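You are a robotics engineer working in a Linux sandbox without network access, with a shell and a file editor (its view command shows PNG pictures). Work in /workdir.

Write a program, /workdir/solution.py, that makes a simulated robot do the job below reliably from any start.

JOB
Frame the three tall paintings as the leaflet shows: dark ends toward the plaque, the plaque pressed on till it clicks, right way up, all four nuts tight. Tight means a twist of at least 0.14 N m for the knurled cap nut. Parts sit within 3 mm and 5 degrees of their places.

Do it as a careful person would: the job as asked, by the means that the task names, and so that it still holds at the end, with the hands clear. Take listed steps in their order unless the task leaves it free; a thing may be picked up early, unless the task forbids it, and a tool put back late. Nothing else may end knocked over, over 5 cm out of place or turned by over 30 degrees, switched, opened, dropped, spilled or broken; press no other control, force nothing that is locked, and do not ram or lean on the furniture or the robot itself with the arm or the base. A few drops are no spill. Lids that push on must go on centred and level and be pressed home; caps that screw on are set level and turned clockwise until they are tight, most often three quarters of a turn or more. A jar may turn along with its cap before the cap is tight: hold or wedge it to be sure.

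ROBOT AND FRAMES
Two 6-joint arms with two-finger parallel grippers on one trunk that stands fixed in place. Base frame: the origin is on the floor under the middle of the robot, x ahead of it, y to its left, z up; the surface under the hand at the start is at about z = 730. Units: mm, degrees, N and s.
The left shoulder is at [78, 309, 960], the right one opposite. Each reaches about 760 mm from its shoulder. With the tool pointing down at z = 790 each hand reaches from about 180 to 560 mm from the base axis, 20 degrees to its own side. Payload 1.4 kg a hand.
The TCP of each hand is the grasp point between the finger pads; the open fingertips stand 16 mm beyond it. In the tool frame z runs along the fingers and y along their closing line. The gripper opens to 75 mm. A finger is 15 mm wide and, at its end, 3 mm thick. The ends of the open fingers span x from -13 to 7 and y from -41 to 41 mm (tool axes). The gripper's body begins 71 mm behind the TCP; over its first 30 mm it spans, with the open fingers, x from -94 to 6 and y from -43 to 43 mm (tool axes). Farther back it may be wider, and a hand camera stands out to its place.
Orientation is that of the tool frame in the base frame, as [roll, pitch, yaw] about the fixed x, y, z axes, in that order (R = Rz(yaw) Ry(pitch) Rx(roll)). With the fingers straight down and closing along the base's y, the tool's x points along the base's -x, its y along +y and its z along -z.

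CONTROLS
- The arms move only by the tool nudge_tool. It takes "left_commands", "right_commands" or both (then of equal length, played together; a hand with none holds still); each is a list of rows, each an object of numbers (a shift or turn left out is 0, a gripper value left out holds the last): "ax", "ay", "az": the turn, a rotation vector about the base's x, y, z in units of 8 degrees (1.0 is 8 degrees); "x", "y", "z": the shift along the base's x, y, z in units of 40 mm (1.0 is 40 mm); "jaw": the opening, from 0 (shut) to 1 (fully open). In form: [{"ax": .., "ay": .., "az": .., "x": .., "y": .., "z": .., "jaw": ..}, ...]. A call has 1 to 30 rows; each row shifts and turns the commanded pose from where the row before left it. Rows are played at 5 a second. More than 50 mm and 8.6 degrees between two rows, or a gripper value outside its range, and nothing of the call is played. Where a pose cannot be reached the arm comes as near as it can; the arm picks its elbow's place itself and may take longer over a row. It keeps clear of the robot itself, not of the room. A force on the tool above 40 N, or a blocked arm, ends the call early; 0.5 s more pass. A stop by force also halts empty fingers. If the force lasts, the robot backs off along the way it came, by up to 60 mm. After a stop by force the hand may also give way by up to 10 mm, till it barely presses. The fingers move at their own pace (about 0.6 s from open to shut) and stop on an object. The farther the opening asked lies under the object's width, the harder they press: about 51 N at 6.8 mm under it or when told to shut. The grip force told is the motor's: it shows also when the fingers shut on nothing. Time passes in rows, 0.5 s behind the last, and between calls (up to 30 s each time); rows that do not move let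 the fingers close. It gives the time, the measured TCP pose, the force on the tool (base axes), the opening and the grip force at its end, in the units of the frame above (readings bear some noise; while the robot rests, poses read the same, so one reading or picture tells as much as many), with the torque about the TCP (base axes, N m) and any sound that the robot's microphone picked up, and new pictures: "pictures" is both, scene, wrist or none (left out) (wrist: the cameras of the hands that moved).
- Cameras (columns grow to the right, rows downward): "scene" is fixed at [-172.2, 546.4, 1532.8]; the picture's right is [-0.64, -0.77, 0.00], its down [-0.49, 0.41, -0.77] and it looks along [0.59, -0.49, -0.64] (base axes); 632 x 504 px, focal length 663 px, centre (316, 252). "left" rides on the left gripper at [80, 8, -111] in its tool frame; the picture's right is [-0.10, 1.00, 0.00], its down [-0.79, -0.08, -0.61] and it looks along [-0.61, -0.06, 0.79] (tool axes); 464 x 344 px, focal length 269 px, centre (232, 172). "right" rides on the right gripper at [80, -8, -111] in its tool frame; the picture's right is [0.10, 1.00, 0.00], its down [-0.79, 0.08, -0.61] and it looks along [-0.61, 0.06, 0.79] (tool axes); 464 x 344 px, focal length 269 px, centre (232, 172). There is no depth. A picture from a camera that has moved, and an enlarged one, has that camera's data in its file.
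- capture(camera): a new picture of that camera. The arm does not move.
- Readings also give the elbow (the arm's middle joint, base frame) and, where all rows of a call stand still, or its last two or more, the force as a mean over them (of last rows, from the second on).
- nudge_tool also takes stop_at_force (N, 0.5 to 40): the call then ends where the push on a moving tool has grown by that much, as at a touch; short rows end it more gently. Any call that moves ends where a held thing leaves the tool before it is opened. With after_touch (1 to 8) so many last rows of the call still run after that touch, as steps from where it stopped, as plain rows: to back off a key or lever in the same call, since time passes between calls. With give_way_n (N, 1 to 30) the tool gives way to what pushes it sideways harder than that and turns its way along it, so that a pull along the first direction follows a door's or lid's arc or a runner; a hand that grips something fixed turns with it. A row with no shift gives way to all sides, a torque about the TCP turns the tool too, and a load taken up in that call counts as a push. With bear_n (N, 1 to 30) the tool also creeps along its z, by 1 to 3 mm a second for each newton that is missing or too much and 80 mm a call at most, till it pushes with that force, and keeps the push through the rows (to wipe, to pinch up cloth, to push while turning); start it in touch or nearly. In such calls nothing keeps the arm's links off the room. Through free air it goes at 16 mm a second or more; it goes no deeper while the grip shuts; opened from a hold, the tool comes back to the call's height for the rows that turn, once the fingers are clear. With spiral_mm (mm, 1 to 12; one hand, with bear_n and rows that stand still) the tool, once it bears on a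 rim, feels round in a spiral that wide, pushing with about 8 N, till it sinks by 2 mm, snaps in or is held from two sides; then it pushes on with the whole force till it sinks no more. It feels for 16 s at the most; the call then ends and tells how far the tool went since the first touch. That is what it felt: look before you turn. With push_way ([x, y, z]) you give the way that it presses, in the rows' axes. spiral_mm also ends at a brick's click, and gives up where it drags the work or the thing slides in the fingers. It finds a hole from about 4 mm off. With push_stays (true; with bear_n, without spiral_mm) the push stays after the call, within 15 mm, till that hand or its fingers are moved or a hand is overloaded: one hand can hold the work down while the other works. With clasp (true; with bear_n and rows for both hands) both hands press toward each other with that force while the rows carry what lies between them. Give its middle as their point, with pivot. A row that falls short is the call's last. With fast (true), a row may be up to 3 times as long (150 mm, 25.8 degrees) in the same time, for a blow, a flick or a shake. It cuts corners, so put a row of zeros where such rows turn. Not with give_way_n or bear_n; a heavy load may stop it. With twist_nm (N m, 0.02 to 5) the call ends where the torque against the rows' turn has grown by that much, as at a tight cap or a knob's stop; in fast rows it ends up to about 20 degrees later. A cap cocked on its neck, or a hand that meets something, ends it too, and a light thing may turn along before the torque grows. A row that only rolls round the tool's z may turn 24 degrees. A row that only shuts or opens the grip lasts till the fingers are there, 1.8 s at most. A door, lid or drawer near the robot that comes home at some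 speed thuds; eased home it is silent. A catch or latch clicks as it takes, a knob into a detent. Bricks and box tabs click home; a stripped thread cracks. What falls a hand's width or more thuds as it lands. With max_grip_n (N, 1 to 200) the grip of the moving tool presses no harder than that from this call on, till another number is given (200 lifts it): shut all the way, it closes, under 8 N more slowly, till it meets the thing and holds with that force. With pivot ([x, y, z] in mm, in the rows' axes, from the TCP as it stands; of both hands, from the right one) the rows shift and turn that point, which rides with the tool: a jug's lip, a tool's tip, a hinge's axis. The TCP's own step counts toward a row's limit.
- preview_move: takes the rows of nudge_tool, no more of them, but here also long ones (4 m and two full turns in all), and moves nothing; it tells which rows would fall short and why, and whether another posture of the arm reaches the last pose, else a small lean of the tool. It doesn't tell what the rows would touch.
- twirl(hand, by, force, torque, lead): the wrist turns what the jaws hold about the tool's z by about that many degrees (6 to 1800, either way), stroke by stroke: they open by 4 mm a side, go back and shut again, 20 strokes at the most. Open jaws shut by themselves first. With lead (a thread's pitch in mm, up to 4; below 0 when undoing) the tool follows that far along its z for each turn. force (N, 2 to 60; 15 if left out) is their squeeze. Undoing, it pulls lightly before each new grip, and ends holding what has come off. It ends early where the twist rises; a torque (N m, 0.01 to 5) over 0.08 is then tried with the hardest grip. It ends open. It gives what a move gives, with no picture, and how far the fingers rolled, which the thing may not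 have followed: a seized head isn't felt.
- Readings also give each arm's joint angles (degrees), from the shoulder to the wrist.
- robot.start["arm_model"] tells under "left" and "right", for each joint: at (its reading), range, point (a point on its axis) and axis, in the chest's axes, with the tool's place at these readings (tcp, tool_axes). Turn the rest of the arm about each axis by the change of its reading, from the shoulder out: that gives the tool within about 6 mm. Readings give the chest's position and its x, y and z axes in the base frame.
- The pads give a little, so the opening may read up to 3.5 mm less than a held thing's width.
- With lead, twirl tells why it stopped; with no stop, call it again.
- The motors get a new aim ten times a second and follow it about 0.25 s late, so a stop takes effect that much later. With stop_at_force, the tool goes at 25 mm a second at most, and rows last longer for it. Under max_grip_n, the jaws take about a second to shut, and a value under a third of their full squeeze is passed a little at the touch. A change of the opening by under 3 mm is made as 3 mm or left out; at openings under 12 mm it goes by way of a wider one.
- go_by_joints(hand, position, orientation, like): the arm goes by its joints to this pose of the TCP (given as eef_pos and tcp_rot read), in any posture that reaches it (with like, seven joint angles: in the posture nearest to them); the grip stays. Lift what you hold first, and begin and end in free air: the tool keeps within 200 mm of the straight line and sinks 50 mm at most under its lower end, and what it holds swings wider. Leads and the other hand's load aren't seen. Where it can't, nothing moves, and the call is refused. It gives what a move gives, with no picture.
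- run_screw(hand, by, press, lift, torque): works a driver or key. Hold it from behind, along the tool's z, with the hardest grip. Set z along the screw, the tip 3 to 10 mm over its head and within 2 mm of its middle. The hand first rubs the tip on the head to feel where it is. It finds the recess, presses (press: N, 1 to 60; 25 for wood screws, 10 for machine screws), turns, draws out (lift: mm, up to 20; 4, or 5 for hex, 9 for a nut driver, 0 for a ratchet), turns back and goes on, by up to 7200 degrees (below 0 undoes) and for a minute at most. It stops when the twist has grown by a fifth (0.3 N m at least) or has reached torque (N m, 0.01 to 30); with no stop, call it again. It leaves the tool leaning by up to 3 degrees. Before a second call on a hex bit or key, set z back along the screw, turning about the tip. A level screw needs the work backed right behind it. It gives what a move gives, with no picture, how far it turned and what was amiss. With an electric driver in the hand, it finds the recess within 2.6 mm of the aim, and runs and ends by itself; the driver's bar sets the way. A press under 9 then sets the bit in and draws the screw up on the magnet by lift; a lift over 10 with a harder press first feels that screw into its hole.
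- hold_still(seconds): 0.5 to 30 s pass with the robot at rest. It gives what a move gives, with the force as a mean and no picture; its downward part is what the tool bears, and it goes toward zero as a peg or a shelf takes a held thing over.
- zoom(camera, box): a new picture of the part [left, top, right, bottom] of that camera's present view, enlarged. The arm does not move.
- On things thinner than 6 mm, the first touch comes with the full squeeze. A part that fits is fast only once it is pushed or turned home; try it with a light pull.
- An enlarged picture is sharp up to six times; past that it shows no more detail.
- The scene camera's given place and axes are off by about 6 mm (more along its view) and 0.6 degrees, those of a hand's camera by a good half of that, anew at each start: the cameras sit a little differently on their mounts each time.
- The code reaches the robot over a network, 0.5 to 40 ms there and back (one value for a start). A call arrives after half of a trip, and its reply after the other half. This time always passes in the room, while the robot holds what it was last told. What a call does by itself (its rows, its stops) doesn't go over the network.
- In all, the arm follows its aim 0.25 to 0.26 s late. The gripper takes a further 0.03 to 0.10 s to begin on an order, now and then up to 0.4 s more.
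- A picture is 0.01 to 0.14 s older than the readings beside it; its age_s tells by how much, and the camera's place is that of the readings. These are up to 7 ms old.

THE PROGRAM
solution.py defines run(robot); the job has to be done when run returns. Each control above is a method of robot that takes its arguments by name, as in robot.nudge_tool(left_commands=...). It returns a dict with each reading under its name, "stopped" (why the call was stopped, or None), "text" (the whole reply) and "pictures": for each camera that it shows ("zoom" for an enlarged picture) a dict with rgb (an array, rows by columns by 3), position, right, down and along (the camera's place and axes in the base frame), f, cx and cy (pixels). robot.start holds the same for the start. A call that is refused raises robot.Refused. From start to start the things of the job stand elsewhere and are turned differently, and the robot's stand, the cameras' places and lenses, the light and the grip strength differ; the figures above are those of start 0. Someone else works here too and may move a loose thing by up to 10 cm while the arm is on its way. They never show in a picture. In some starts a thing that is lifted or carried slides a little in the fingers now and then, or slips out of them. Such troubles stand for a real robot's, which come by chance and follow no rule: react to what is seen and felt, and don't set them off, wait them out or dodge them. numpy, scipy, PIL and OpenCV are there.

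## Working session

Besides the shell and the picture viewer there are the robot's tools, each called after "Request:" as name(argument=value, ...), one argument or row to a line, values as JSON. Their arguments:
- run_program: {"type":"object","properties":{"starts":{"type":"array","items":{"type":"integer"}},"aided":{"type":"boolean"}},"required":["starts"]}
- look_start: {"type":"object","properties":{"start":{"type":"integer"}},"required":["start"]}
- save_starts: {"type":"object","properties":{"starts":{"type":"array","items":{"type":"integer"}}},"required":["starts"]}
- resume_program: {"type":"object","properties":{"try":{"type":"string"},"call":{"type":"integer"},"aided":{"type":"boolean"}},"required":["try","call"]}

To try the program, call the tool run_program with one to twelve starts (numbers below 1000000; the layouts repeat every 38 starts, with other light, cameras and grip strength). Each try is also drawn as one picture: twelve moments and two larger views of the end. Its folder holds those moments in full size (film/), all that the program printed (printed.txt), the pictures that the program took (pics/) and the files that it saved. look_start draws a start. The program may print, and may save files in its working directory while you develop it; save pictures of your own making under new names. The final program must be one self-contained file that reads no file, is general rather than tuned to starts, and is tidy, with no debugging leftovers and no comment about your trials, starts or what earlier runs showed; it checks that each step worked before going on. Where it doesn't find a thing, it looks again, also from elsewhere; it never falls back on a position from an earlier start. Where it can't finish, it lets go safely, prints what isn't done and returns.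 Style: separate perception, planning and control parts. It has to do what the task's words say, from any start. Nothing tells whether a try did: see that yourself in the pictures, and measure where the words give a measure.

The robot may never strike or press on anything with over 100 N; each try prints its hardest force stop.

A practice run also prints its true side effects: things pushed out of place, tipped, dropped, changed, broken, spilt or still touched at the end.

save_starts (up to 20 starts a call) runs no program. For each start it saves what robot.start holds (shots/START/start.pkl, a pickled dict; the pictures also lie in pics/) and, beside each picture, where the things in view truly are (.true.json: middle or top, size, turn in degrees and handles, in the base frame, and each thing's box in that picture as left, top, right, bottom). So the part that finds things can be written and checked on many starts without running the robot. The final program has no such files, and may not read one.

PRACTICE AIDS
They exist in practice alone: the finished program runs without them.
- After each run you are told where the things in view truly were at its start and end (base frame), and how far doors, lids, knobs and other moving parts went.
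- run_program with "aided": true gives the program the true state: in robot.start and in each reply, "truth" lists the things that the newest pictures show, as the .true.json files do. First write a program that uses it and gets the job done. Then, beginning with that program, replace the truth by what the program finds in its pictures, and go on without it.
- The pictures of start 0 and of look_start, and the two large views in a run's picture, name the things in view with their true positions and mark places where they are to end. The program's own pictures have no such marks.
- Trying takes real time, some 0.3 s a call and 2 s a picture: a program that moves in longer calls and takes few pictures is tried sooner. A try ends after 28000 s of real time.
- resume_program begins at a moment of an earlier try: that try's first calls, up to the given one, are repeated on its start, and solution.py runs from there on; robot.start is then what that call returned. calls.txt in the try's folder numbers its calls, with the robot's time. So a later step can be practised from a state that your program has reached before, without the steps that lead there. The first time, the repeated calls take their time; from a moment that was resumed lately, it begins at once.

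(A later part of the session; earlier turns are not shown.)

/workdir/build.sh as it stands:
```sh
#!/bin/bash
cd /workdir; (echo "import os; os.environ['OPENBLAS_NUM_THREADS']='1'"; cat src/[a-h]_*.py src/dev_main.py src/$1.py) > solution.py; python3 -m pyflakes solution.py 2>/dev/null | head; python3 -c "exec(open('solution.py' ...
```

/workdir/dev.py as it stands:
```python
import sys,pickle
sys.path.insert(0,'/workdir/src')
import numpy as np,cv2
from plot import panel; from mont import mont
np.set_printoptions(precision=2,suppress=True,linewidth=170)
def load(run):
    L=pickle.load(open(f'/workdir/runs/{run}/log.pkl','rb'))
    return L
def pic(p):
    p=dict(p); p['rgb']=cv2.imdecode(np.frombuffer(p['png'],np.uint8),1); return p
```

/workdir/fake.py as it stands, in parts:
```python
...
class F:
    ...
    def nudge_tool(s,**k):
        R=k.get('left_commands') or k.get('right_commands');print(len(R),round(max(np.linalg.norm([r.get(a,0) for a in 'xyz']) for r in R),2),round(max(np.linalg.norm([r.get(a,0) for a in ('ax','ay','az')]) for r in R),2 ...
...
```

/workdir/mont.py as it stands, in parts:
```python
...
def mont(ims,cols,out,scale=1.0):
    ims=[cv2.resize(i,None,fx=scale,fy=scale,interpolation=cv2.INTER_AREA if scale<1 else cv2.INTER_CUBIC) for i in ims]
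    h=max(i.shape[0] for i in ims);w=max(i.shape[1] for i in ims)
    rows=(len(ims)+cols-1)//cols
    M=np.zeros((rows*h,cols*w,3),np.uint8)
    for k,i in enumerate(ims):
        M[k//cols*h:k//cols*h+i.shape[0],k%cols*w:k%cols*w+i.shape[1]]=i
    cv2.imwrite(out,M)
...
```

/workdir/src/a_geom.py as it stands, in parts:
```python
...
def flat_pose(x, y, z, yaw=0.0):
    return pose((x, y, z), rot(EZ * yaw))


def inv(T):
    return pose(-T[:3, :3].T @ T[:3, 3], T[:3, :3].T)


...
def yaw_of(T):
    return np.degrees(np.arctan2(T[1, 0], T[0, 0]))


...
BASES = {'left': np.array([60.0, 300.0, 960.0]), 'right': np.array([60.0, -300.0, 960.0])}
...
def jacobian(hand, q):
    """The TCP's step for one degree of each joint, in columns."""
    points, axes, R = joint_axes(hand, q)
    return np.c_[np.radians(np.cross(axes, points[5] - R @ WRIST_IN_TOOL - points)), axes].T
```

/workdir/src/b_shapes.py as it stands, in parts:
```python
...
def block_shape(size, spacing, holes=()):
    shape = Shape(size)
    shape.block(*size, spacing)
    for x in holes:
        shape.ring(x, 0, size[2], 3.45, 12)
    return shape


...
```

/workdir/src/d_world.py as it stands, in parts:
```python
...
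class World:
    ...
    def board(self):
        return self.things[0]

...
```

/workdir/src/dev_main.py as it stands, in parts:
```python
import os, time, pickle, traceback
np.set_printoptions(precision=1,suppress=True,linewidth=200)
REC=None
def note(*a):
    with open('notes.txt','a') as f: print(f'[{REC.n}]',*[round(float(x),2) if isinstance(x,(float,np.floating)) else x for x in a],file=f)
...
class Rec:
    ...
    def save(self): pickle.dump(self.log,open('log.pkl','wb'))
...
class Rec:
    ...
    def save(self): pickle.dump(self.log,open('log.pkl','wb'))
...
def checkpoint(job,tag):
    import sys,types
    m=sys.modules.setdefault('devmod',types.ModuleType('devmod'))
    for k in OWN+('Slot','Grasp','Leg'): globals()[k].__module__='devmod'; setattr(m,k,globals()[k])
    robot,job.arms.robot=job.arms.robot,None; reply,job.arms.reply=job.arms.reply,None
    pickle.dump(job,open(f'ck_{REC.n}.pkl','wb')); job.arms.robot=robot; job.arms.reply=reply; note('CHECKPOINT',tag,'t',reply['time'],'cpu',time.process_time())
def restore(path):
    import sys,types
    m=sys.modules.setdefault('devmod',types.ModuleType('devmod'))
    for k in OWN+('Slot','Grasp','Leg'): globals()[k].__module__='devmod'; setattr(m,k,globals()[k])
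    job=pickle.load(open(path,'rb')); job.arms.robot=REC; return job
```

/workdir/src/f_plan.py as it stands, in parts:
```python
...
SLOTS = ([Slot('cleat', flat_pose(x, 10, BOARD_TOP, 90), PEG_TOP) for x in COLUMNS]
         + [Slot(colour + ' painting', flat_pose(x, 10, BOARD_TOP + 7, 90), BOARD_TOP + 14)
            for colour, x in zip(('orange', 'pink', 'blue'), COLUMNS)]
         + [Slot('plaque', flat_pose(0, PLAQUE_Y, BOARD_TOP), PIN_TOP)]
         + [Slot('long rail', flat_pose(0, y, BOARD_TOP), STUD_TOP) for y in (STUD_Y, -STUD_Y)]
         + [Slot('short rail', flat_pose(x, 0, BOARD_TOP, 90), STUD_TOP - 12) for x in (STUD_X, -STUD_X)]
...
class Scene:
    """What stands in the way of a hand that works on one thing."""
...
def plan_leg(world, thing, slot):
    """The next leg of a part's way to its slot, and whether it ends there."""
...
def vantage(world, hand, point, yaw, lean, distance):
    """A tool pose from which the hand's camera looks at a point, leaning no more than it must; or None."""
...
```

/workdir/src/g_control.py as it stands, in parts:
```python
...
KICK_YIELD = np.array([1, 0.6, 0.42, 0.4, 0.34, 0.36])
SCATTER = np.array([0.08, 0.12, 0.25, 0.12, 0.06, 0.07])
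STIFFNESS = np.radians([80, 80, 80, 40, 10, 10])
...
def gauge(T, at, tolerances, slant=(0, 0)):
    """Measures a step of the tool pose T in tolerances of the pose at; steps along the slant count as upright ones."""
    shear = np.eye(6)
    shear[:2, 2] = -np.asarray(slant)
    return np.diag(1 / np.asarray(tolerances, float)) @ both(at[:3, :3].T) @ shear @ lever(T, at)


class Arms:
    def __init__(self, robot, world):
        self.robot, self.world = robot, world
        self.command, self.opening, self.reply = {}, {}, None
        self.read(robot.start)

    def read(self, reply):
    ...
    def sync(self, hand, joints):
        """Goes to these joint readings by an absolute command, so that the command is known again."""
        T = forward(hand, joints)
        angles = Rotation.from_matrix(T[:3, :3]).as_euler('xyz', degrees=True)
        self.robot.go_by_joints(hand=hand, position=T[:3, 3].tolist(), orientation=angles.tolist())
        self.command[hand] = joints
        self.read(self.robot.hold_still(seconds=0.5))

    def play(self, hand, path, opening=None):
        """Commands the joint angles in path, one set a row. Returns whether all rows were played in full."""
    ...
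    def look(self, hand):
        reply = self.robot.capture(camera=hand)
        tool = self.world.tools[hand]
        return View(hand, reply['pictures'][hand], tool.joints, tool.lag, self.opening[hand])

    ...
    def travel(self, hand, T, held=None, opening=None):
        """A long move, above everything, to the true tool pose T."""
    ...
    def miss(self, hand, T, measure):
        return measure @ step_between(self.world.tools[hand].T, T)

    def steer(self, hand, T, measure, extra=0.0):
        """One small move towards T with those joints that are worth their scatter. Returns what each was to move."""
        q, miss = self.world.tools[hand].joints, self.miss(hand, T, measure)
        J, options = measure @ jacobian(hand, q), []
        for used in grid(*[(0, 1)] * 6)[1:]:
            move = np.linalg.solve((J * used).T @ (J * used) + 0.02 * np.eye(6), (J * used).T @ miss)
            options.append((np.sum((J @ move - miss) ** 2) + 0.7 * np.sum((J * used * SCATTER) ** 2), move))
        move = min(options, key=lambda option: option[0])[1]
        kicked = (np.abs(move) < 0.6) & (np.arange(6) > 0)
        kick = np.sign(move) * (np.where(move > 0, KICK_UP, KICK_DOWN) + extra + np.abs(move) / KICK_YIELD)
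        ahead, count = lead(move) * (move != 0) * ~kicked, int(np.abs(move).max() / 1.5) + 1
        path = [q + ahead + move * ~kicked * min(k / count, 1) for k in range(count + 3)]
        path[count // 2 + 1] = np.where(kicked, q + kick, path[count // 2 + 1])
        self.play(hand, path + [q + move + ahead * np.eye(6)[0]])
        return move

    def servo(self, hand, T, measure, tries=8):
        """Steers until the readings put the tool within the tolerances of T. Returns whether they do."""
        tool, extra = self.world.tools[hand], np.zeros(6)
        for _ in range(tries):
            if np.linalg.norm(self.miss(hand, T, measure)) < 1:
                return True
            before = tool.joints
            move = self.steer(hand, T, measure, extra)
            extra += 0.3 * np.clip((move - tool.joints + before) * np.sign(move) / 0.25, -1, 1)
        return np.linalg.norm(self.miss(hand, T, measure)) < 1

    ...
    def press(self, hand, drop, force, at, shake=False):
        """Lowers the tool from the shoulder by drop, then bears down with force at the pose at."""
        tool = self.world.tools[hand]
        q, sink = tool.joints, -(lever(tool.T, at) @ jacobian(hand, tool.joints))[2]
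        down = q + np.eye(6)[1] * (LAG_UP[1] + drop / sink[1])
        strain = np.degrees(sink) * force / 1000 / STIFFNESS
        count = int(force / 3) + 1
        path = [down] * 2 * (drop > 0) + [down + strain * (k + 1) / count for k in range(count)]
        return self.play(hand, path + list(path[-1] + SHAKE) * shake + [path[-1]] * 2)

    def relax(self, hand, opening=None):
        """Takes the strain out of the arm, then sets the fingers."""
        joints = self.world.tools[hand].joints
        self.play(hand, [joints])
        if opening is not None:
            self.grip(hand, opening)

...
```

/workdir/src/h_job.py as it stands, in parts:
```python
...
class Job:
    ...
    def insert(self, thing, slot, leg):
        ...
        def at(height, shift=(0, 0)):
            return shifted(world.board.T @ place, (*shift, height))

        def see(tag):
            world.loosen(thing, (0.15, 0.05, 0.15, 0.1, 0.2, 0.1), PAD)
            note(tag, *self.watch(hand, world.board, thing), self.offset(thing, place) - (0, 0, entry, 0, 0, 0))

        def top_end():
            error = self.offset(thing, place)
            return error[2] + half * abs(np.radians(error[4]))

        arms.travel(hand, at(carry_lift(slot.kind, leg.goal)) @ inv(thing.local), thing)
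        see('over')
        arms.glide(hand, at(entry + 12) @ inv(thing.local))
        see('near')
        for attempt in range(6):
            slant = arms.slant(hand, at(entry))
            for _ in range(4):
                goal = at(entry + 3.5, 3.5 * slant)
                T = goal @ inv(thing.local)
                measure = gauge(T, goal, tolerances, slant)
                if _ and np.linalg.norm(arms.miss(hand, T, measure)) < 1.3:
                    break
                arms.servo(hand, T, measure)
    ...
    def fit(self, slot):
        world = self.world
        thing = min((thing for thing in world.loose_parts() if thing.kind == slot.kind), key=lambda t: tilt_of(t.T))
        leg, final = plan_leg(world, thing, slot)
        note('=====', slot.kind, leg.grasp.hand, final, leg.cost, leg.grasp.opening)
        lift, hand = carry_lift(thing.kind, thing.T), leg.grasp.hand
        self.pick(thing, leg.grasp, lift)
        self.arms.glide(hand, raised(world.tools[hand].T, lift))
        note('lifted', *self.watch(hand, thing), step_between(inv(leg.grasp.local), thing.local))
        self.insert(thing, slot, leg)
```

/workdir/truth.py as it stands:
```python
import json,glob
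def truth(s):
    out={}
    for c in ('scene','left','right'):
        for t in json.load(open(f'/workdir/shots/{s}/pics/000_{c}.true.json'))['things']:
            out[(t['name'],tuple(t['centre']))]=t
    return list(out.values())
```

Request:
run_program(
  starts=[12,34,5],
)

```text
start 12: the program ran to its end; ended at 496 s after 153 calls; force stops 0; side effects: none; picture: runs/015_start12/film.png
truly, at the start (base frame, mm): frame back board middle [449.0, -76.0, 752.0], turned -86.0 degrees; mounting cleat middle [352.0, -268.0, 745.0], turned -90.0 degrees; tall orange painting middle [500.0, -360.0, 746.0], turned -90.0 degrees; mounting cleat middle [352.0, -334.0, 745.0], turned -90.0 degrees; tall pink painting middle [500.0, -442.0, 746.0], turned -90.0 degrees; mounting cleat middle [352.0, -400.0, 745.0], turned -90.0 degrees; tall blue painting middle [500.0, -278.0, 746.0], turned -90.0 degrees; long frame rail middle [440.0, 317.0, 750.0], turned -3.0 degrees; short frame rail middle [434.0, 222.0, 750.0], turned -3.0 degrees; long frame rail middle [437.0, 269.0, 750.0], turned -3.0 degrees; short frame rail middle [432.0, 174.0, 750.0], turned -3.0 degrees; title plaque middle [352.0, -458.0, 745.0], turned 0.0 degrees; knurled cap nut middle [264.0, 120.0, 738.0], turned -90.0 degrees; knurled cap nut middle [394.0, 130.0, 746.0], turned -66.0 degrees; knurled cap nut middle [466.0, 82.0, 746.0], turned 172.0 degrees; knurled cap nut middle [509.0, 112.0, 746.0], turned -93.0 degrees
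truly, at the end (base frame, mm): frame back board middle [449.0, -76.0, 752.0], turned -86.0 degrees; mounting cleat middle [352.0, -268.0, 745.0], turned -90.0 degrees; tall orange painting middle [500.0, -360.0, 746.0], turned -90.0 degrees; mounting cleat middle [352.0, -334.0, 745.0], turned -90.0 degrees; tall pink painting middle [500.0, -442.0, 746.0], turned -90.0 degrees; mounting cleat middle [352.0, -400.0, 745.0], turned -90.0 degrees; tall blue painting middle [500.0, -278.0, 746.0], turned -90.0 degrees; long frame rail middle [440.0, 317.0, 750.0], turned -3.0 degrees; short frame rail middle [434.0, 222.0, 750.0], turned -3.0 degrees; long frame rail middle [437.0, 269.0, 750.0], turned -3.0 degrees; short frame rail middle [432.0, 174.0, 750.0], turned -3.0 degrees; title plaque middle [352.0, -458.0, 745.0], turned 0.0 degrees; knurled cap nut middle [264.0, 120.0, 738.0], turned -90.0 degrees; knurled cap nut middle [394.0, 130.0, 746.0], turned -66.0 degrees; knurled cap nut middle [466.0, 82.0, 746.0], turned 172.0 degrees; knurled cap nut middle [509.0, 112.0, 746.0], turned -93.0 degrees

start 34: the program ran to its end; ended at 495 s after 153 calls; force stops 0; side effects: none; picture: runs/015_start34/film.png
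truly, at the start (base frame, mm): frame back board middle [571.0, -79.0, 752.0], turned -87.0 degrees; mounting cleat middle [450.0, -267.0, 745.0], turned -88.0 degrees; tall orange painting middle [601.0, -355.0, 746.0], turned -88.0 degrees; mounting cleat middle [452.0, -333.0, 745.0], turned -88.0 degrees; tall pink painting middle [603.0, -437.0, 746.0], turned -88.0 degrees; mounting cleat middle [454.0, -399.0, 745.0], turned -88.0 degrees; tall blue painting middle [599.0, -273.0, 746.0], turned -88.0 degrees; long frame rail middle [558.0, 368.0, 739.0], turned -4.0 degrees; short frame rail middle [530.0, 215.0, 750.0], turned 0.0 degrees; long frame rail middle [530.0, 263.0, 750.0], turned 0.0 degrees; short frame rail middle [530.0, 167.0, 750.0], turned 0.0 degrees; title plaque middle [455.0, -457.0, 745.0], turned 2.0 degrees; knurled cap nut middle [399.0, 101.0, 746.0], turned 14.0 degrees; knurled cap nut middle [505.0, 87.0, 746.0], turned -105.0 degrees; knurled cap nut middle [543.0, 78.0, 746.0], turned 163.0 degrees; knurled cap nut middle [611.0, 110.0, 746.0], turned -90.0 degrees
truly, at the end (base frame, mm): frame back board middle [571.0, -79.0, 752.0], turned -87.0 degrees; mounting cleat middle [450.0, -267.0, 745.0], turned -88.0 degrees; tall orange painting middle [601.0, -355.0, 746.0], turned -88.0 degrees; mounting cleat middle [452.0, -333.0, 745.0], turned -88.0 degrees; tall pink painting middle [603.0, -437.0, 746.0], turned -88.0 degrees; mounting cleat middle [454.0, -399.0, 745.0], turned -88.0 degrees; tall blue painting middle [599.0, -273.0, 746.0], turned -88.0 degrees; long frame rail middle [558.0, 368.0, 739.0], turned -4.0 degrees; short frame rail middle [530.0, 215.0, 750.0], turned 0.0 degrees; long frame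 rail middle [530.0, 263.0, 750.0], turned 0.0 degrees; short frame rail middle [530.0, 167.0, 750.0], turned 0.0 degrees; title plaque middle [455.0, -457.0, 745.0], turned 2.0 degrees; knurled cap nut middle [399.0, 101.0, 746.0], turned 14.0 degrees; knurled cap nut middle [505.0, 87.0, 746.0], turned -105.0 degrees; knurled cap nut middle [543.0, 78.0, 746.0], turned 163.0 degrees; knurled cap nut middle [611.0, 110.0, 746.0], turned -90.0 degrees

start 5: the program ran to its end; ended at 493 s after 153 calls; force stops 0; side effects: none; picture: runs/015_start5/film.png
truly, at the start (base frame, mm): frame back board middle [536.0, -42.0, 752.0], turned -93.0 degrees; mounting cleat middle [452.0, -218.0, 745.0], turned -90.0 degrees; tall orange painting middle [600.0, -310.0, 746.0], turned -90.0 degrees; mounting cleat middle [452.0, -284.0, 745.0], turned -90.0 degrees; tall pink painting middle [600.0, -392.0, 746.0], turned -90.0 degrees; mounting cleat middle [452.0, -350.0, 745.0], turned -90.0 degrees; tall blue painting middle [600.0, -228.0, 746.0], turned -90.0 degrees; long frame rail middle [546.0, 347.0, 750.0], turned -1.0 degrees; short frame rail middle [560.0, 290.0, 750.0], turned 4.0 degrees; long frame rail middle [367.0, 233.0, 742.0], turned 94.0 degrees; short frame rail middle [543.0, 203.0, 750.0], turned -1.0 degrees; title plaque middle [452.0, -408.0, 745.0], turned 0.0 degrees; knurled cap nut middle [420.0, 234.0, 746.0], turned 105.0 degrees; knurled cap nut middle [498.0, 161.0, 746.0], turned -154.0 degrees; knurled cap nut middle [568.0, 155.0, 746.0], turned 30.0 degrees; knurled cap nut middle [623.0, 144.0, 746.0], turned -91.0 degrees
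truly, at the end (base frame, mm): frame back board middle [536.0, -42.0, 752.0], turned -93.0 degrees; mounting cleat middle [452.0, -218.0, 745.0], turned -90.0 degrees; tall orange painting middle [600.0, -310.0, 746.0], turned -90.0 degrees; mounting cleat middle [452.0, -284.0, 745.0], turned -90.0 degrees; tall pink painting middle [600.0, -392.0, 746.0], turned -90.0 degrees; mounting cleat middle [452.0, -350.0, 745.0], turned -90.0 degrees; tall blue painting middle [600.0, -228.0, 746.0], turned -90.0 degrees; long frame rail middle [546.0, 347.0, 750.0], turned -1.0 degrees; short frame rail middle [560.0, 290.0, 750.0], turned 4.0 degrees; long frame rail middle [367.0, 233.0, 742.0], turned 94.0 degrees; short frame rail middle [543.0, 203.0, 750.0], turned -1.0 degrees; title plaque middle [452.0, -408.0, 745.0], turned 0.0 degrees; knurled cap nut middle [420.0, 234.0, 746.0], turned 105.0 degrees; knurled cap nut middle [498.0, 161.0, 746.0], turned -154.0 degrees; knurled cap nut middle [568.0, 155.0, 746.0], turned 30.0 degrees; knurled cap nut middle [623.0, 144.0, 746.0], turned -91.0 degrees
```

```bash
cd /workdir; cat > an30.py <<'E'
from devp import *
import sys
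np.set_printoptions(precision=2,suppress=True,linewidth=200)
R={}
for run in sys.argv[1:]:
    o=pickle.load(open(f'runs/{run}/out.pkl','rb'))
    for hand in BASES:
        for name in dict.fromkeys(x[1] for x in o):
            lag=np.array([c-q for h,n,c,q in o if h==hand and n==name]);q=[q for h,n,c,q in o if h==hand and n==name][0]
            J=jacobian(hand,q)
            R.setdefault(name,[]).append(np.r_[lag.std(0,ddof=1),(lag@J.T).std(0,ddof=1)[:3]])
            if name in 'd':print(run,hand,name,lag.mean(0),lag.std(0,ddof=1),q.round())
for n,v in R.items():print(n,np.sqrt((np.array(v)**2).mean(0)))
E
python3 an30.py 015_start12 015_start34 015_start5
```

```text
015_start12 left d [ 0.04 -0.29  0.29 -0.28  0.05 -0.05] [0.12 0.33 0.85 0.6  0.09 0.15] [-30.  56.  54.  60.   2.   9.]
015_start12 right d [ 0.16  0.01 -0.46 -0.43  0.08 -0.15] [0.15 0.18 0.25 0.21 0.05 0.15] [  32.   23.  112.   46.    1. -102.]
015_start34 left d [ 0.04 -0.15  0.38 -0.23  0.02 -0.06] [0.07 0.19 0.94 0.33 0.06 0.08] [-30.  56.  54.  59.   2.   9.]
015_start34 right d [ 0.14 -0.02 -0.45 -0.43  0.14 -0.16] [0.15 0.21 0.25 0.15 0.07 0.17] [  32.   23.  112.   46.    1. -102.]
015_start5 left d [ 0.05 -0.26  0.38 -0.52  0.04 -0.07] [0.07 0.2  0.51 0.3  0.07 0.1 ] [-30.  56.  55.  60.   2.   9.]
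015_start5 right d [ 0.25 -0.09 -0.27 -0.33  0.03 -0.2 ] [0.16 0.13 0.12 0.08 0.04 0.11] [  32.   23.  112.   46.    1. -102.]
none [0.25 0.44 0.34 0.39 0.29 0.24 2.29 1.53 3.29]
a [0.1  0.29 0.36 0.25 0.07 0.12 1.09 0.94 2.09]
b [0.19 0.27 0.36 0.21 0.25 0.21 1.49 1.85 2.73]
c [0.13 0.21 0.5  0.27 0.07 0.11 1.51 1.28 2.22]
d [0.13 0.22 0.58 0.32 0.06 0.13 1.76 1.29 2.47]
e [0.13 0.28 0.43 0.25 0.17 0.2  1.61 1.27 2.58]
f [0.16 0.32 0.34 0.22 0.24 0.22 1.75 1.31 3.09]
```

```bash
cd /workdir; cat > an31.py <<'E'
from devp import *
np.set_printoptions(precision=2,suppress=True,linewidth=200)
o=pickle.load(open(f'runs/015_start34/out.pkl','rb'))
for hand in BASES:
  q0=np.mean([q for h,n,c,q in o if h==hand],0)
  for name in 'ad':
    print(hand,name)
    for h,n,c,q in o:
        if h==hand and n==name: print(c-q0,q-q0,c-q)
E
python3 an31.py; sed -n 1,12p runs/015_start34/calls.txt | cut -c1-150; sed -n 20,24p runs/015_start34/calls.txt | cut -c1-150
```

```text
left a
[ 0.8  -0.09  0.02 -0.64  0.27  0.07] [ 0.75 -0.55  0.3  -0.79  0.28  0.05] [ 0.05  0.46 -0.28  0.15 -0.01  0.02]
[-0.34 -0.62 -0.12 -0.64  0.47  0.6 ] [-0.4  -0.95  0.26 -1.04  0.42  0.56] [ 0.06  0.33 -0.39  0.4   0.05  0.04]
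[ 0.45 -0.02 -0.07 -0.35  0.39  0.9 ] [ 0.51 -0.36  1.33 -0.77  0.42  0.92] [-0.06  0.34 -1.41  0.42 -0.03 -0.02]
[ 0.47 -0.28  0.11 -0.56 -0.28 -0.03] [ 0.4  -0.13  0.47 -0.56 -0.24  0.22] [ 0.07 -0.15 -0.36 -0.   -0.04 -0.25]
[0.18 0.57 0.12 0.17 0.74 0.08] [0.02 0.34 0.12 0.4  0.68 0.24] [ 0.16  0.23  0.   -0.23  0.06 -0.16]
[ 0.75  0.12 -0.07 -0.26  0.05 -0.04] [ 0.57  0.53  0.17 -0.57 -0.02  0.06] [ 0.17 -0.41 -0.23  0.31  0.07 -0.11]
[ 0.02 -0.11  0.27 -0.72  0.03 -0.56] [ 0.06 -0.35  0.81 -0.63  0.02 -0.53] [-0.04  0.24 -0.53 -0.1   0.02 -0.03]
[ 0.21  0.09  0.16 -0.26  0.27 -0.22] [ 0.17  0.35  0.01 -0.07  0.28 -0.32] [ 0.04 -0.26  0.16 -0.18 -0.01  0.1 ]
[ 0.01  0.04  0.5  -0.21  1.06  0.01] [-0.07  0.05  0.88 -0.03  0.95  0.04] [ 0.08 -0.01 -0.38 -0.18  0.11 -0.02]
left d
[-0.49 -0.35 -0.12  0.13  0.19 -0.58] [-0.52 -0.07 -0.22  0.06  0.25 -0.45] [ 0.03 -0.28  0.1   0.08 -0.06 -0.14]
[-0.24  0.12  0.86 -0.22  0.16  0.79] [-0.3   0.35  2.49 -0.24  0.14  0.8 ] [ 0.07 -0.23 -1.63  0.02  0.02 -0.01]
[ 0.09 -0.29 -0.47 -0.58  0.91 -0.52] [ 0.02 -0.41 -1.12 -0.54  0.79 -0.35] [ 0.07  0.12  0.66 -0.04  0.12 -0.17]
[ 0.11 -0.73  0.15 -0.02 -0.06  0.34] [-0.05 -0.75 -1.32  0.34 -0.12  0.41] [ 0.16  0.02  1.47 -0.36  0.06 -0.07]
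[ 0.39  0.01  0.79 -0.06 -0.08 -0.22] [ 0.29  0.02  0.49  0.22 -0.07 -0.13] [ 0.1  -0.    0.29 -0.28 -0.02 -0.09]
[-0.23  0.03 -0.03  0.72  0.77 -0.04] [-0.17  0.13 -0.75  0.88  0.74 -0.09] [-0.07 -0.1   0.72 -0.16  0.04  0.05]
[-0.03  0.51 -0.65 -0.55  0.42 -0.32] [-0.02  0.74 -1.06 -0.21  0.33 -0.26] [-0.   -0.23  0.4  -0.34  0.08 -0.06]
[-0.09 -0.3   0.36 -0.32  0.2   0.29] [-0.1  -0.19  0.5  -0.33  0.27  0.43] [ 0.01 -0.11 -0.13  0.01 -0.07 -0.14]
[ 0.12  0.28 -0.19 -0.95 -0.67 -0.6 ] [ 0.16  0.78 -1.71  0.05 -0.69 -0.64] [-0.04 -0.5   1.52 -0.99  0.02  0.04]
right a
[ 0.55 -0.44  0.54 -0.39 -0.4  -0.24] [ 0.47 -0.26  0.62 -0.29 -0.38 -0.08] [ 0.07 -0.18 -0.08 -0.11 -0.02 -0.16]
[ 0.22  0.1  -0.22 -0.83  0.18 -0.3 ] [ 0.13  0.37 -0.21 -0.78 -0.02 -0.34] [ 0.09 -0.27 -0.01 -0.04  0.2   0.04]
[ 0.29  0.29 -0.49 -0.28  0.59 -0.23] [ 0.24  0.06 -0.43 -0.04  0.43 -0.04] [ 0.05  0.24 -0.06 -0.24  0.16 -0.19]
[-0.13  0.29  0.27 -0.03 -0.04 -0.7 ] [-0.01 -0.05  0.75  0.21 -0.07 -0.78] [-0.12  0.34 -0.48 -0.24  0.03  0.08]
[ 0.15 -0.19  0.48 -0.31 -0.55 -0.59] [ 0.07 -0.28  0.61 -0.02 -0.53 -0.58] [ 0.08  0.09 -0.13 -0.28 -0.03 -0.01]
[ 0.55  0.26 -0.08 -0.38  0.28  0.08] [ 0.33  0.24 -0.02 -0.26  0.1  -0.03] [ 0.21  0.02 -0.07 -0.12  0.17  0.11]
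[ 0.54  0.09  0.13 -0.49  0.52 -1.01] [ 0.35 -0.14  0.29 -0.28  0.41 -1.04] [ 0.2   0.23 -0.16 -0.21  0.11  0.03]
[ 0.14  0.   -0.4  -0.25 -0.16  0.24] [ 0.09 -0.1  -0.42 -0.06 -0.22  0.2 ] [ 0.05  0.1   0.02 -0.19  0.06  0.03]
[ 0.14  0.26  0.66 -0.23 -0.25 -0.72] [-0.03  0.34  0.51 -0.11 -0.22 -0.37] [ 0.17 -0.09  0.15 -0.12 -0.03 -0.35]
right d
[ 0.02 -0.09  0.04 -0.36 -0.02  0.19] [ 0.11 -0.11  0.22 -0.19 -0.12  0.28] [-0.1   0.02 -0.18 -0.17  0.1  -0.09]
[ 0.06 -0.07 -0.09 -0.6  -0.41  0.1 ] [-0.04 -0.09  0.6  -0.2  -0.54  0.03] [ 0.1   0.03 -0.69 -0.4   0.13  0.07]
[-0.26 -0.31  0.32 -0.22 -0.06 -0.92] [-0.27  0.16  0.58  0.21 -0.26 -0.93] [ 0.01 -0.47 -0.27 -0.44  0.2   0.01]
[ 0.36  0.09 -0.39 -0.08 -0.18 -0.56] [ 0.28  0.33 -0.1   0.45 -0.35 -0.19] [ 0.08 -0.24 -0.29 -0.53  0.17 -0.38]
[ 0.23 -0.08  0.25 -1.03  0.82 -0.35] [ 0.12 -0.17  0.72 -0.7   0.59 -0.22] [ 0.11  0.08 -0.47 -0.32  0.23 -0.13]
[-0.42  0.24  0.03 -0.25 -0.04 -0.13] [-0.57  0.13  0.14  0.47 -0.14 -0.03] [ 0.14  0.11 -0.11 -0.72  0.1  -0.11]
[ 0.29 -0.31  0.44 -0.57 -0.25 -0.08] [ 0.07 -0.49  1.23 -0.17 -0.38  0.03] [ 0.23  0.18 -0.79 -0.41  0.13 -0.11]
[ 0.37 -0.1  -0.17 -0.14 -0.6  -0.52] [-0.01 -0.24  0.35  0.32 -0.61 -0.11] [ 0.38  0.14 -0.52 -0.46  0.01 -0.42]
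[ 0.21 -0.56  0.18 -0.41  0.46 -0.48] [-0.11 -0.56  0.87  0.01  0.29 -0.18] [ 0.32  0.   -0.69 -0.42  0.17 -0.3 ]
1 1.5 s go_by_joints
2 2.5 s hold_still
3 3.8 s go_by_joints
4 4.8 s hold_still
5 11.3 s nudge_tool
6 12.0 s nudge_tool
7 13.1 s nudge_tool
8 14.3 s nudge_tool
9 15.4 s nudge_tool
10 16.5 s nudge_tool
11 17.6 s nudge_tool
12 18.7 s nudge_tool
20 41.6 s nudge_tool
21 45.6 s nudge_tool
22 49.5 s nudge_tool
23 53.4 s nudge_tool
24 57.5 s nudge_tool
```

```bash
cd /workdir; awk '/^# Control/,/^# The job/' runs/012_start12/solution.py | sed -n '/def glide/,$p'; sed -n '/    def insert/,/    def fit(self/p' runs/012_start12/solution.py; grep -v capture runs/012_start12/notes.txt | grep -E 'land|slide|home|=====' | cut -c1-140
```

```text
    def insert(self, thing, slot, leg):
        world, hand = self.world, leg.grasp.hand
        tool = world.tools[hand]
        place = min(alike(slot.kind, slot.local), key=lambda T: np.linalg.norm(step_between(world.board.T @ T, leg.goal)[3:]))
        entry = slot.entry - place[2, 3]

        def target(height):
            return world.board.T @ raised(place, height) @ inv(thing.local)

        def see(tag):
            world.loosen(thing, (0.15, 0.05, 0.15, 0.1, 0.2, 0.1), PAD)
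            note(tag, *self.watch(hand, world.board, thing), self.offset(thing, place) - (0, 0, entry, 0, 0, 0), tool.lag)

        self.arms.travel(hand, target(carry_lift(slot.kind, leg.goal)), thing)
        see('over')
        for height in (12, 4):
            self.arms.steer(hand, target(entry + height))
            see('near')
        for _ in range(4):
            if np.hypot(*self.offset(thing, place)[:2]) < 0.7:
                break
            self.arms.steer(hand, target(entry + 4))
            see('align')
        self.arms.steer(hand, target(entry - 4), pace=2)
        see('land')
        force = 0
        for _ in range(10):
            error = self.offset(thing, place)
            if error[2] < entry - 2.5:
                break
            force += 0.7
            way = -(world.board.T @ place)[:3, :2] @ unit(error[:2])
            self.arms.steer(hand, target(entry - 4), force=force * way - 2 * EZ)
            see('slide')
        self.arms.steer(hand, target(-2), force=(0, 0, -3), pace=3)
        see('home')
        opening = Scene(world, thing).best_opening(tool.T, leg.grasp.width)[1]
        self.arms.relax(hand, opening)
        world.put(thing, world.board, inv(world.board.T) @ thing.T, (0.7, 0.7, 1, 1, 1, 1))
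        self.arms.steer(hand, raised(tool.T, carry_lift(slot.kind, leg.goal)))
        note('left', *self.watch(hand, thing), self.offset(thing, place))

    def fit(self, slot):
[41] slide [450.8 -72.9 730. ] -85.1 [385.  -62.1 730. ] -85.1
[57] ===== cleat right True 0.58 50.0
[83] land 0.8 0.81 [ 2.6  0.7 -0.2  0.2 -0.6  0. ] [-0.   1.6 -0.8 -0.6 -0.6  0.6]
[85] slide 0.79 0.8 [ 2.6  0.7 -0.2  0.2 -0.7  0.1] [-0.   2.3 -0.4 -0.3 -0.7  0.5]
[87] slide 0.79 0.8 [ 2.4  0.8 -0.1  0.1 -0.6  0.1] [ 0.   2.4  0.1  1.1 -0.6  0.6]
[89] slide 0.76 0.8 [-0.5 -0.2 -4.7  0.  -0.4  0.1] [-0.   2.5 -0.3  2.4  0.6  0.7]
[91] home 0.79 0.79 [ -0.   -0.4 -10.4   0.1  -0.3  -0. ] [ 0.1  2.4 -1.   2.4  0.2  0.7]
[95] ===== cleat right True 0.58 50.0
[115] land 0.77 0.87 [ 0.3  1.  -0.4  0.1 -0.2  0.2] [ 0.3  1.5 -1.1 -1.   0.4  0.4]
[117] slide 0.76 0.87 [ 0.9  0.4 -1.   0.1 -0.4  0.1] [-0.3  2.1 -0.8 -0.8 -0.2  0.6]
[119] slide 0.75 0.86 [ 0.3 -0.3 -7.2 -0.  -0.2  0.1] [-0.4  1.5 -0.4  0.1 -0.5  0.6]
[121] home 0.75 0.86 [  0.6  -0.3 -10.    0.   -0.2   0. ] [-0.3  2.1  0.1 -1.1 -0.8  0.6]
[125] ===== cleat right True 0.58 50.0
[153] land 0.81 0.89 [-0.3  1.2 -0.   0.3 -0.2 -0.1] [-0.   1.8 -1.2 -0.8  0.5  0.6]
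[155] slide 0.8 0.89 [-0.1  1.2  0.   0.3 -0.2  0. ] [-0.2  2.3 -0.8 -1.  -1.6  0.7]
[157] slide 0.84 0.87 [ 0.6 -0.5 -2.2 -0.3 -0.3  0.1] [-0.6  2.  -0.9 -0.7 -1.7  1.1]
[159] slide 0.83 0.87 [-0.   0.1 -4.8  0.8 -0.  -0.1] [ 0.1  1.8 -0.5 -0.2  1.2  0.5]
[161] home 0.87 0.86 [ 0.7 -0.1 -9.8  0.  -0.2 -0.5] [ 0.2  2.1 -0.1 -1.1 -1.  -0.1]
[165] ===== orange painting right True 0.53 64.0
[195] land 0.92 0.68 [-1.1 -0.9 -2.2 -0.1 -0.2 -0.1] [ 0.   1.6 -1.5 -0.6 -0.6  0.6]
[197] slide 0.92 0.69 [-0.3  0.2 -4.9 -0.2 -0.2  0.1] [-0.1  1.6 -0.9  0.6  0.8  0.6]
[199] home 0.92 0.68 [-0.5  0.5 -9.3  0.  -0.5  0.1] [-0.2  3.1  0.4 -1.1  0.4  0.6]
[203] ===== pink painting right True 0.53 64.0
[233] land 0.81 0.66 [ 0.3  0.1 -1.9  0.1 -0.3 -0.1] [-0.2  1.5  0.2 -0.6 -0.7  0.7]
[235] slide 0.81 0.66 [-0.3 -0.5 -3.  -0.  -0.2  0.1] [-0.2  2.1 -0.7  1.  -0.9  0.6]
[237] home 0.85 0.63 [-0.7 -0.9 -8.1 -0.  -0.4 -0.3] [-0.2  3.5 -0.  -1.  -0.8 -0.2]
[241] ===== blue painting right True 0.58 64.0
[263] land 0.8 0.71 [ 2.7  0.1 -1.  -0.1 -0.6 -0.3] [ 0.3  1.5 -1.1 -0.6 -0.7  0.9]
[265] slide 0.8 0.7 [ 2.3  0.9 -1.6 -0.  -0.5 -0.2] [ 0.3  2.  -0.5  1.   0.6  0.7]
[267] slide 0.77 0.71 [-0.5  0.3 -3.4 -0.2  0.1 -0.1] [0.1 1.8 0.3 1.  0.3 0.8]
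[269] home 0.75 0.67 [-0.5  0.4 -8.7 -0.  -0.3  0. ] [ 0.2  3.1  0.5 -1.4  0.5  0.6]
```

```bash
cd /workdir; python3 - <<'E'
import re
s=open('src/g_control.py').read()
s=s.replace("""        self.command, self.opening, self.reply = {}, {}, None
""","""        self.command, self.opening, self.reply = {}, {}, None
        self.bias = {hand: np.zeros(6) for hand in BASES}
""")
s=s.replace("""        self.play(hand, path + [q + move + ahead * np.eye(6)[0]])
        return move
""","""        if self.play(hand, np.array(path + [q + move + ahead * np.eye(6)[0]]) + self.bias[hand]):
            short = q + move - self.world.tools[hand].joints
            self.bias[hand] = np.clip(self.bias[hand] + 0.5 * short, -BIAS_LIMIT, BIAS_LIMIT)
            note('   steer', move.round(2), short.round(2), self.bias[hand].round(2))
        return move
""")
s=s.replace("SCATTER =","BIAS_LIMIT = np.array([0.3, 1.2, 1.5, 0.8, 0.5, 0.5])\nSCATTER =")
s=s.replace("[down] * 2 * (drop > 0)","[down] * (2 if drop > 0 else 0)")
s=s.replace("""        tool, extra = self.world.tools[hand], np.zeros(6)
        for _ in range(tries):
            if np.linalg.norm(self.miss(hand, T, measure)) < 1:
                return True
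            before = tool.joints
            move = self.steer(hand, T, measure, extra)
            extra += 0.3 * np.clip((move - tool.joints + before) * np.sign(move) / 0.25, -1, 1)
""","""        for _ in range(tries):
            if np.linalg.norm(self.miss(hand, T, measure)) < 1:
                return True
            self.steer(hand, T, measure)
""")
s=s.replace("    def relax(self","""    def bear(self, hand, force, spiral=None):
        extra = {'spiral_mm': spiral} if spiral else {}
        self.read(self.robot.nudge_tool(**{hand + '_commands': [{'z': 0}] * 5}, bear_n=force, push_way=[0, 0, -1], **extra))
        q = self.world.tools[hand].joints
        self.sync(hand, q)
        note('   sync moved', (self.world.tools[hand].joints - q).round(2))

    def relax(self""")
open('src/g_control.py','w').write(s)
s=open('src/h_job.py').read()
a=s.index("        for attempt in range(6):");b=s.index("        opening = Scene(world, thing).best_opening")
s=s[:a]+"""        for attempt in range(3):
            for _ in range(2):
                goal = at(entry + 3.5)
                T = goal @ inv(thing.local)
                arms.servo(hand, T, gauge(T, goal, tolerances * (2, 2, 1.3, 1, 1, 1)), 4)
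                see('align')
            arms.bear(hand, 5 if slot.kind != 'plaque' else 25, 4)
            see('spiral')
            if top_end() < entry - 2:
                break
"""+s[b:]
s=s.replace("""        leg, final = plan_leg(world, thing, slot)
""","""        leg, final = plan_leg(world, thing, slot)
""")
open('src/h_job.py','w').write(s)
E
sed -i 's/np.set_printoptions(precision=1/np.set_printoptions(precision=2/' src/dev_main.py
cat > an32.py <<'E'
from devp import *
rgb,c=pickle.load(open('runs/014_start12/plaque.pkl','rb'))
print(rgb.shape,c)
H=cv2.getPerspectiveTransform(np.float32(c),np.float32([(20,180),(20,20),(620,180),(620,20)]))
im=cv2.warpPerspective(np.uint8(rgb),H,(640,200))
mont([np.uint8(rgb),im],2,'v/a.png')
E
python3 an32.py; cat mont.py
```

```text
(344, 464, 3) [[199.44  86.69]
 [299.13  92.36]
 [180.37 315.05]
 [261.79 318.9 ]]
import sys,cv2,numpy as np
def mont(ims,cols,out,scale=1.0):
    ims=[cv2.resize(i,None,fx=scale,fy=scale,interpolation=cv2.INTER_AREA if scale<1 else cv2.INTER_CUBIC) for i in ims]
    h=max(i.shape[0] for i in ims);w=max(i.shape[1] for i in ims)
    rows=(len(ims)+cols-1)//cols
    M=np.zeros((rows*h,cols*w,3),np.uint8)
    for k,i in enumerate(ims):
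        M[k//cols*h:k//cols*h+i.shape[0],k%cols*w:k%cols*w+i.shape[1]]=i
    cv2.imwrite(out,M)
if __name__=='__main__':
    out=sys.argv[1];cols=int(sys.argv[2]);sc=float(sys.argv[3])
    mont([cv2.imread(f) for f in sys.argv[4:]],cols,out,sc)
```

View /workdir/v/a.png

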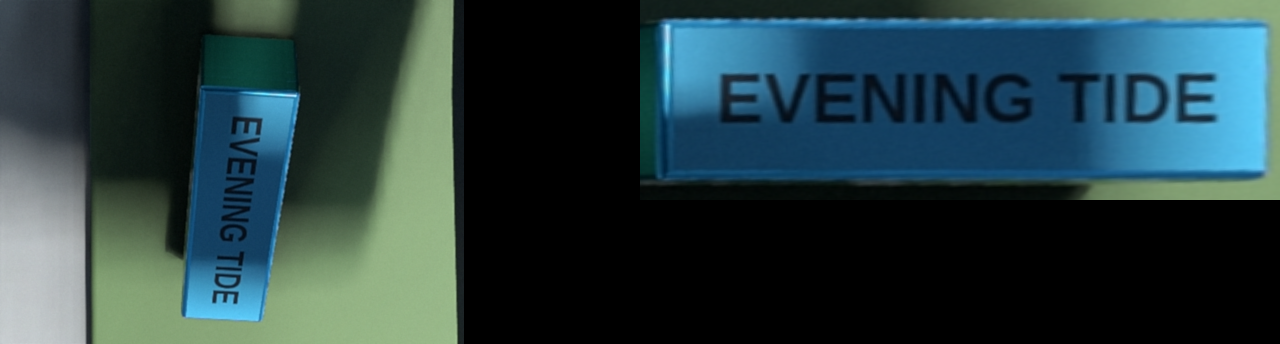

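```bash
cd /workdir; cat > src/exp11.py <<'E'
def run(robot):
    global REC
    s,c=(12,273) if abs(robot.start['time']-TIME12)<3 else (34,294)
    REC=Rec(robot,c)
    try:
        job=restore(f'/workdir/runs/012_start{s}/ck_{c}.pkl');W=job.world
        job.arms.bias={h:np.zeros(6) for h in BASES}
        W.fixtures={k:(block_shape(sh.size,1000),T) for k,(sh,T) in W.fixtures.items()}
        p=[t for t in W.things if t.kind=='plaque'][0]
        if abs(yaw_of(p.T))>90:p.local=p.local@flat_pose(0,0,0,180)
        job.arms.sync(job.active,W.tools[job.active].joints)
        for slot in SLOTS[6:11]:
            job.fit(slot); checkpoint(job,slot.kind)
        job.arms.travel(job.active,vantage(job.world,job.active,job.world.board.T[:3,3],-30,0,280)); job.arms.look(job.active)
    except Exception: note(traceback.format_exc())
    REC.save()
E
grep CHECK runs/012_start12/notes.txt | tail -1;  grep CHECK runs/012_start34/notes.txt | tail -1
T=$(grep CHECK runs/012_start12/notes.txt | tail -1 | awk '{print $5}'); sed -i "s/TIME12/$T/" src/exp11.py; ./build.sh exp11
```

```text
[273] CHECKPOINT blue painting t 334.4 cpu 27.17
[294] CHECKPOINT blue painting t 343.1 cpu 27.07
```

Request:
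resume_program(
  try="012_start12",
  call=273,
)

```text
start 12: the program crashed; ended at 334 s after 0 calls; force stops 0; side effects: none; picture: runs/016_start12/film.png
truly, at the start (base frame, mm): frame back board middle [449.0, -76.0, 752.0], turned -86.0 degrees; mounting cleat middle [352.0, -268.0, 745.0], turned -90.0 degrees; tall orange painting middle [500.0, -360.0, 746.0], turned -90.0 degrees; mounting cleat middle [352.0, -334.0, 745.0], turned -90.0 degrees; tall pink painting middle [500.0, -442.0, 746.0], turned -90.0 degrees; mounting cleat middle [352.0, -400.0, 745.0], turned -90.0 degrees; tall blue painting middle [500.0, -278.0, 746.0], turned -90.0 degrees; long frame rail middle [440.0, 317.0, 750.0], turned -3.0 degrees; short frame rail middle [434.0, 222.0, 750.0], turned -3.0 degrees; long frame rail middle [437.0, 269.0, 750.0], turned -3.0 degrees; short frame rail middle [432.0, 174.0, 750.0], turned -3.0 degrees; title plaque middle [352.0, -458.0, 745.0], turned 0.0 degrees; knurled cap nut middle [264.0, 120.0, 738.0], turned -90.0 degrees; knurled cap nut middle [394.0, 130.0, 746.0], turned -66.0 degrees; knurled cap nut middle [466.0, 82.0, 746.0], turned 172.0 degrees; knurled cap nut middle [509.0, 112.0, 746.0], turned -93.0 degrees
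truly, at the end (base frame, mm): frame back board middle [393.0, -62.0, 752.0], turned -74.0 degrees; tall orange painting middle [384.0, 2.0, 755.0], turned -74.0 degrees; tall pink painting middle [402.0, -60.0, 755.0], turned -74.0 degrees; tall blue painting middle [419.0, -120.0, 755.0], turned -74.0 degrees; long frame rail middle [440.0, 317.0, 750.0], turned -3.0 degrees; short frame rail middle [434.0, 222.0, 750.0], turned -3.0 degrees; long frame rail middle [437.0, 269.0, 750.0], turned -3.0 degrees; short frame rail middle [432.0, 174.0, 750.0], turned -3.0 degrees; title plaque middle [352.0, -458.0, 745.0], turned 0.0 degrees; knurled cap nut middle [264.0, 120.0, 738.0], turned -90.0 degrees; knurled cap nut middle [394.0, 130.0, 746.0], turned -66.0 degrees; knurled cap nut middle [462.0, 88.0, 746.0], turned 166.0 degrees; knurled cap nut middle [509.0, 112.0, 746.0], turned -93.0 degrees; canvas board middle [430.0, -360.0, 734.0], turned -90.0 degrees; frame leaflet middle [715.0, -118.0, 863.0], turned -89.0 degrees; frame rail board middle [434.0, 212.0, 734.0], turned -93.0 degrees
Traceback (most recent call last):
  File "solution.py", line 1615, in run
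    s,c=(12,273) if abs(robot.start['time']-t)<3 else (34,294)
                                            ^
NameError: name 't' is not defined
```

```bash
cd /workdir; sed -i "s/\['time'\]-t)/['time']-334.4)/" src/exp11.py; ./build.sh exp11
```

```text
(no output)
```

Request:
resume_program(
  try="012_start12",
  call=273,
)

```text
start 12: the program ran to its end; ended at 604 s after 139 calls; force stops 0; side effects: none; picture: runs/017_start12/film.png
truly, at the start (base frame, mm): frame back board middle [449.0, -76.0, 752.0], turned -86.0 degrees; mounting cleat middle [352.0, -268.0, 745.0], turned -90.0 degrees; tall orange painting middle [500.0, -360.0, 746.0], turned -90.0 degrees; mounting cleat middle [352.0, -334.0, 745.0], turned -90.0 degrees; tall pink painting middle [500.0, -442.0, 746.0], turned -90.0 degrees; mounting cleat middle [352.0, -400.0, 745.0], turned -90.0 degrees; tall blue painting middle [500.0, -278.0, 746.0], turned -90.0 degrees; long frame rail middle [440.0, 317.0, 750.0], turned -3.0 degrees; short frame rail middle [434.0, 222.0, 750.0], turned -3.0 degrees; long frame rail middle [437.0, 269.0, 750.0], turned -3.0 degrees; short frame rail middle [432.0, 174.0, 750.0], turned -3.0 degrees; title plaque middle [352.0, -458.0, 745.0], turned 0.0 degrees; knurled cap nut middle [264.0, 120.0, 738.0], turned -90.0 degrees; knurled cap nut middle [394.0, 130.0, 746.0], turned -66.0 degrees; knurled cap nut middle [466.0, 82.0, 746.0], turned 172.0 degrees; knurled cap nut middle [509.0, 112.0, 746.0], turned -93.0 degrees
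truly, at the end (base frame, mm): frame back board middle [394.0, -62.0, 752.0], turned -74.0 degrees; tall orange painting middle [385.0, 3.0, 755.0], turned -74.0 degrees; tall pink painting middle [405.0, -59.0, 755.0], turned -74.0 degrees; tall blue painting middle [420.0, -120.0, 755.0], turned -74.0 degrees; long frame rail middle [321.0, -88.0, 753.0], turned -74.0 degrees; short frame rail middle [434.0, 222.0, 750.0], turned -3.0 degrees; long frame rail middle [481.0, -37.0, 753.0], turned -74.0 degrees; short frame rail middle [432.0, 174.0, 750.0], turned -3.0 degrees; title plaque middle [340.0, -76.0, 749.0], turned -73.0 degrees; knurled cap nut middle [264.0, 120.0, 738.0], turned -90.0 degrees; knurled cap nut middle [462.0, 88.0, 746.0], turned 166.0 degrees; knurled cap nut middle [509.0, 112.0, 746.0], turned -93.0 degrees; canvas board middle [430.0, -360.0, 734.0], turned -90.0 degrees; frame rail board middle [434.0, 212.0, 734.0], turned -93.0 degrees; frame leaflet middle [715.0, -118.0, 863.0], turned -89.0 degrees; red tea towel middle [677.0, -515.0, 748.0], its own corners [[714.0, -479.0, 731.0], [626.0, -446.0, 754.0], [590.0, -487.0, 733.0], [682.0, -644.0, 731.0]], 33% lying open
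```

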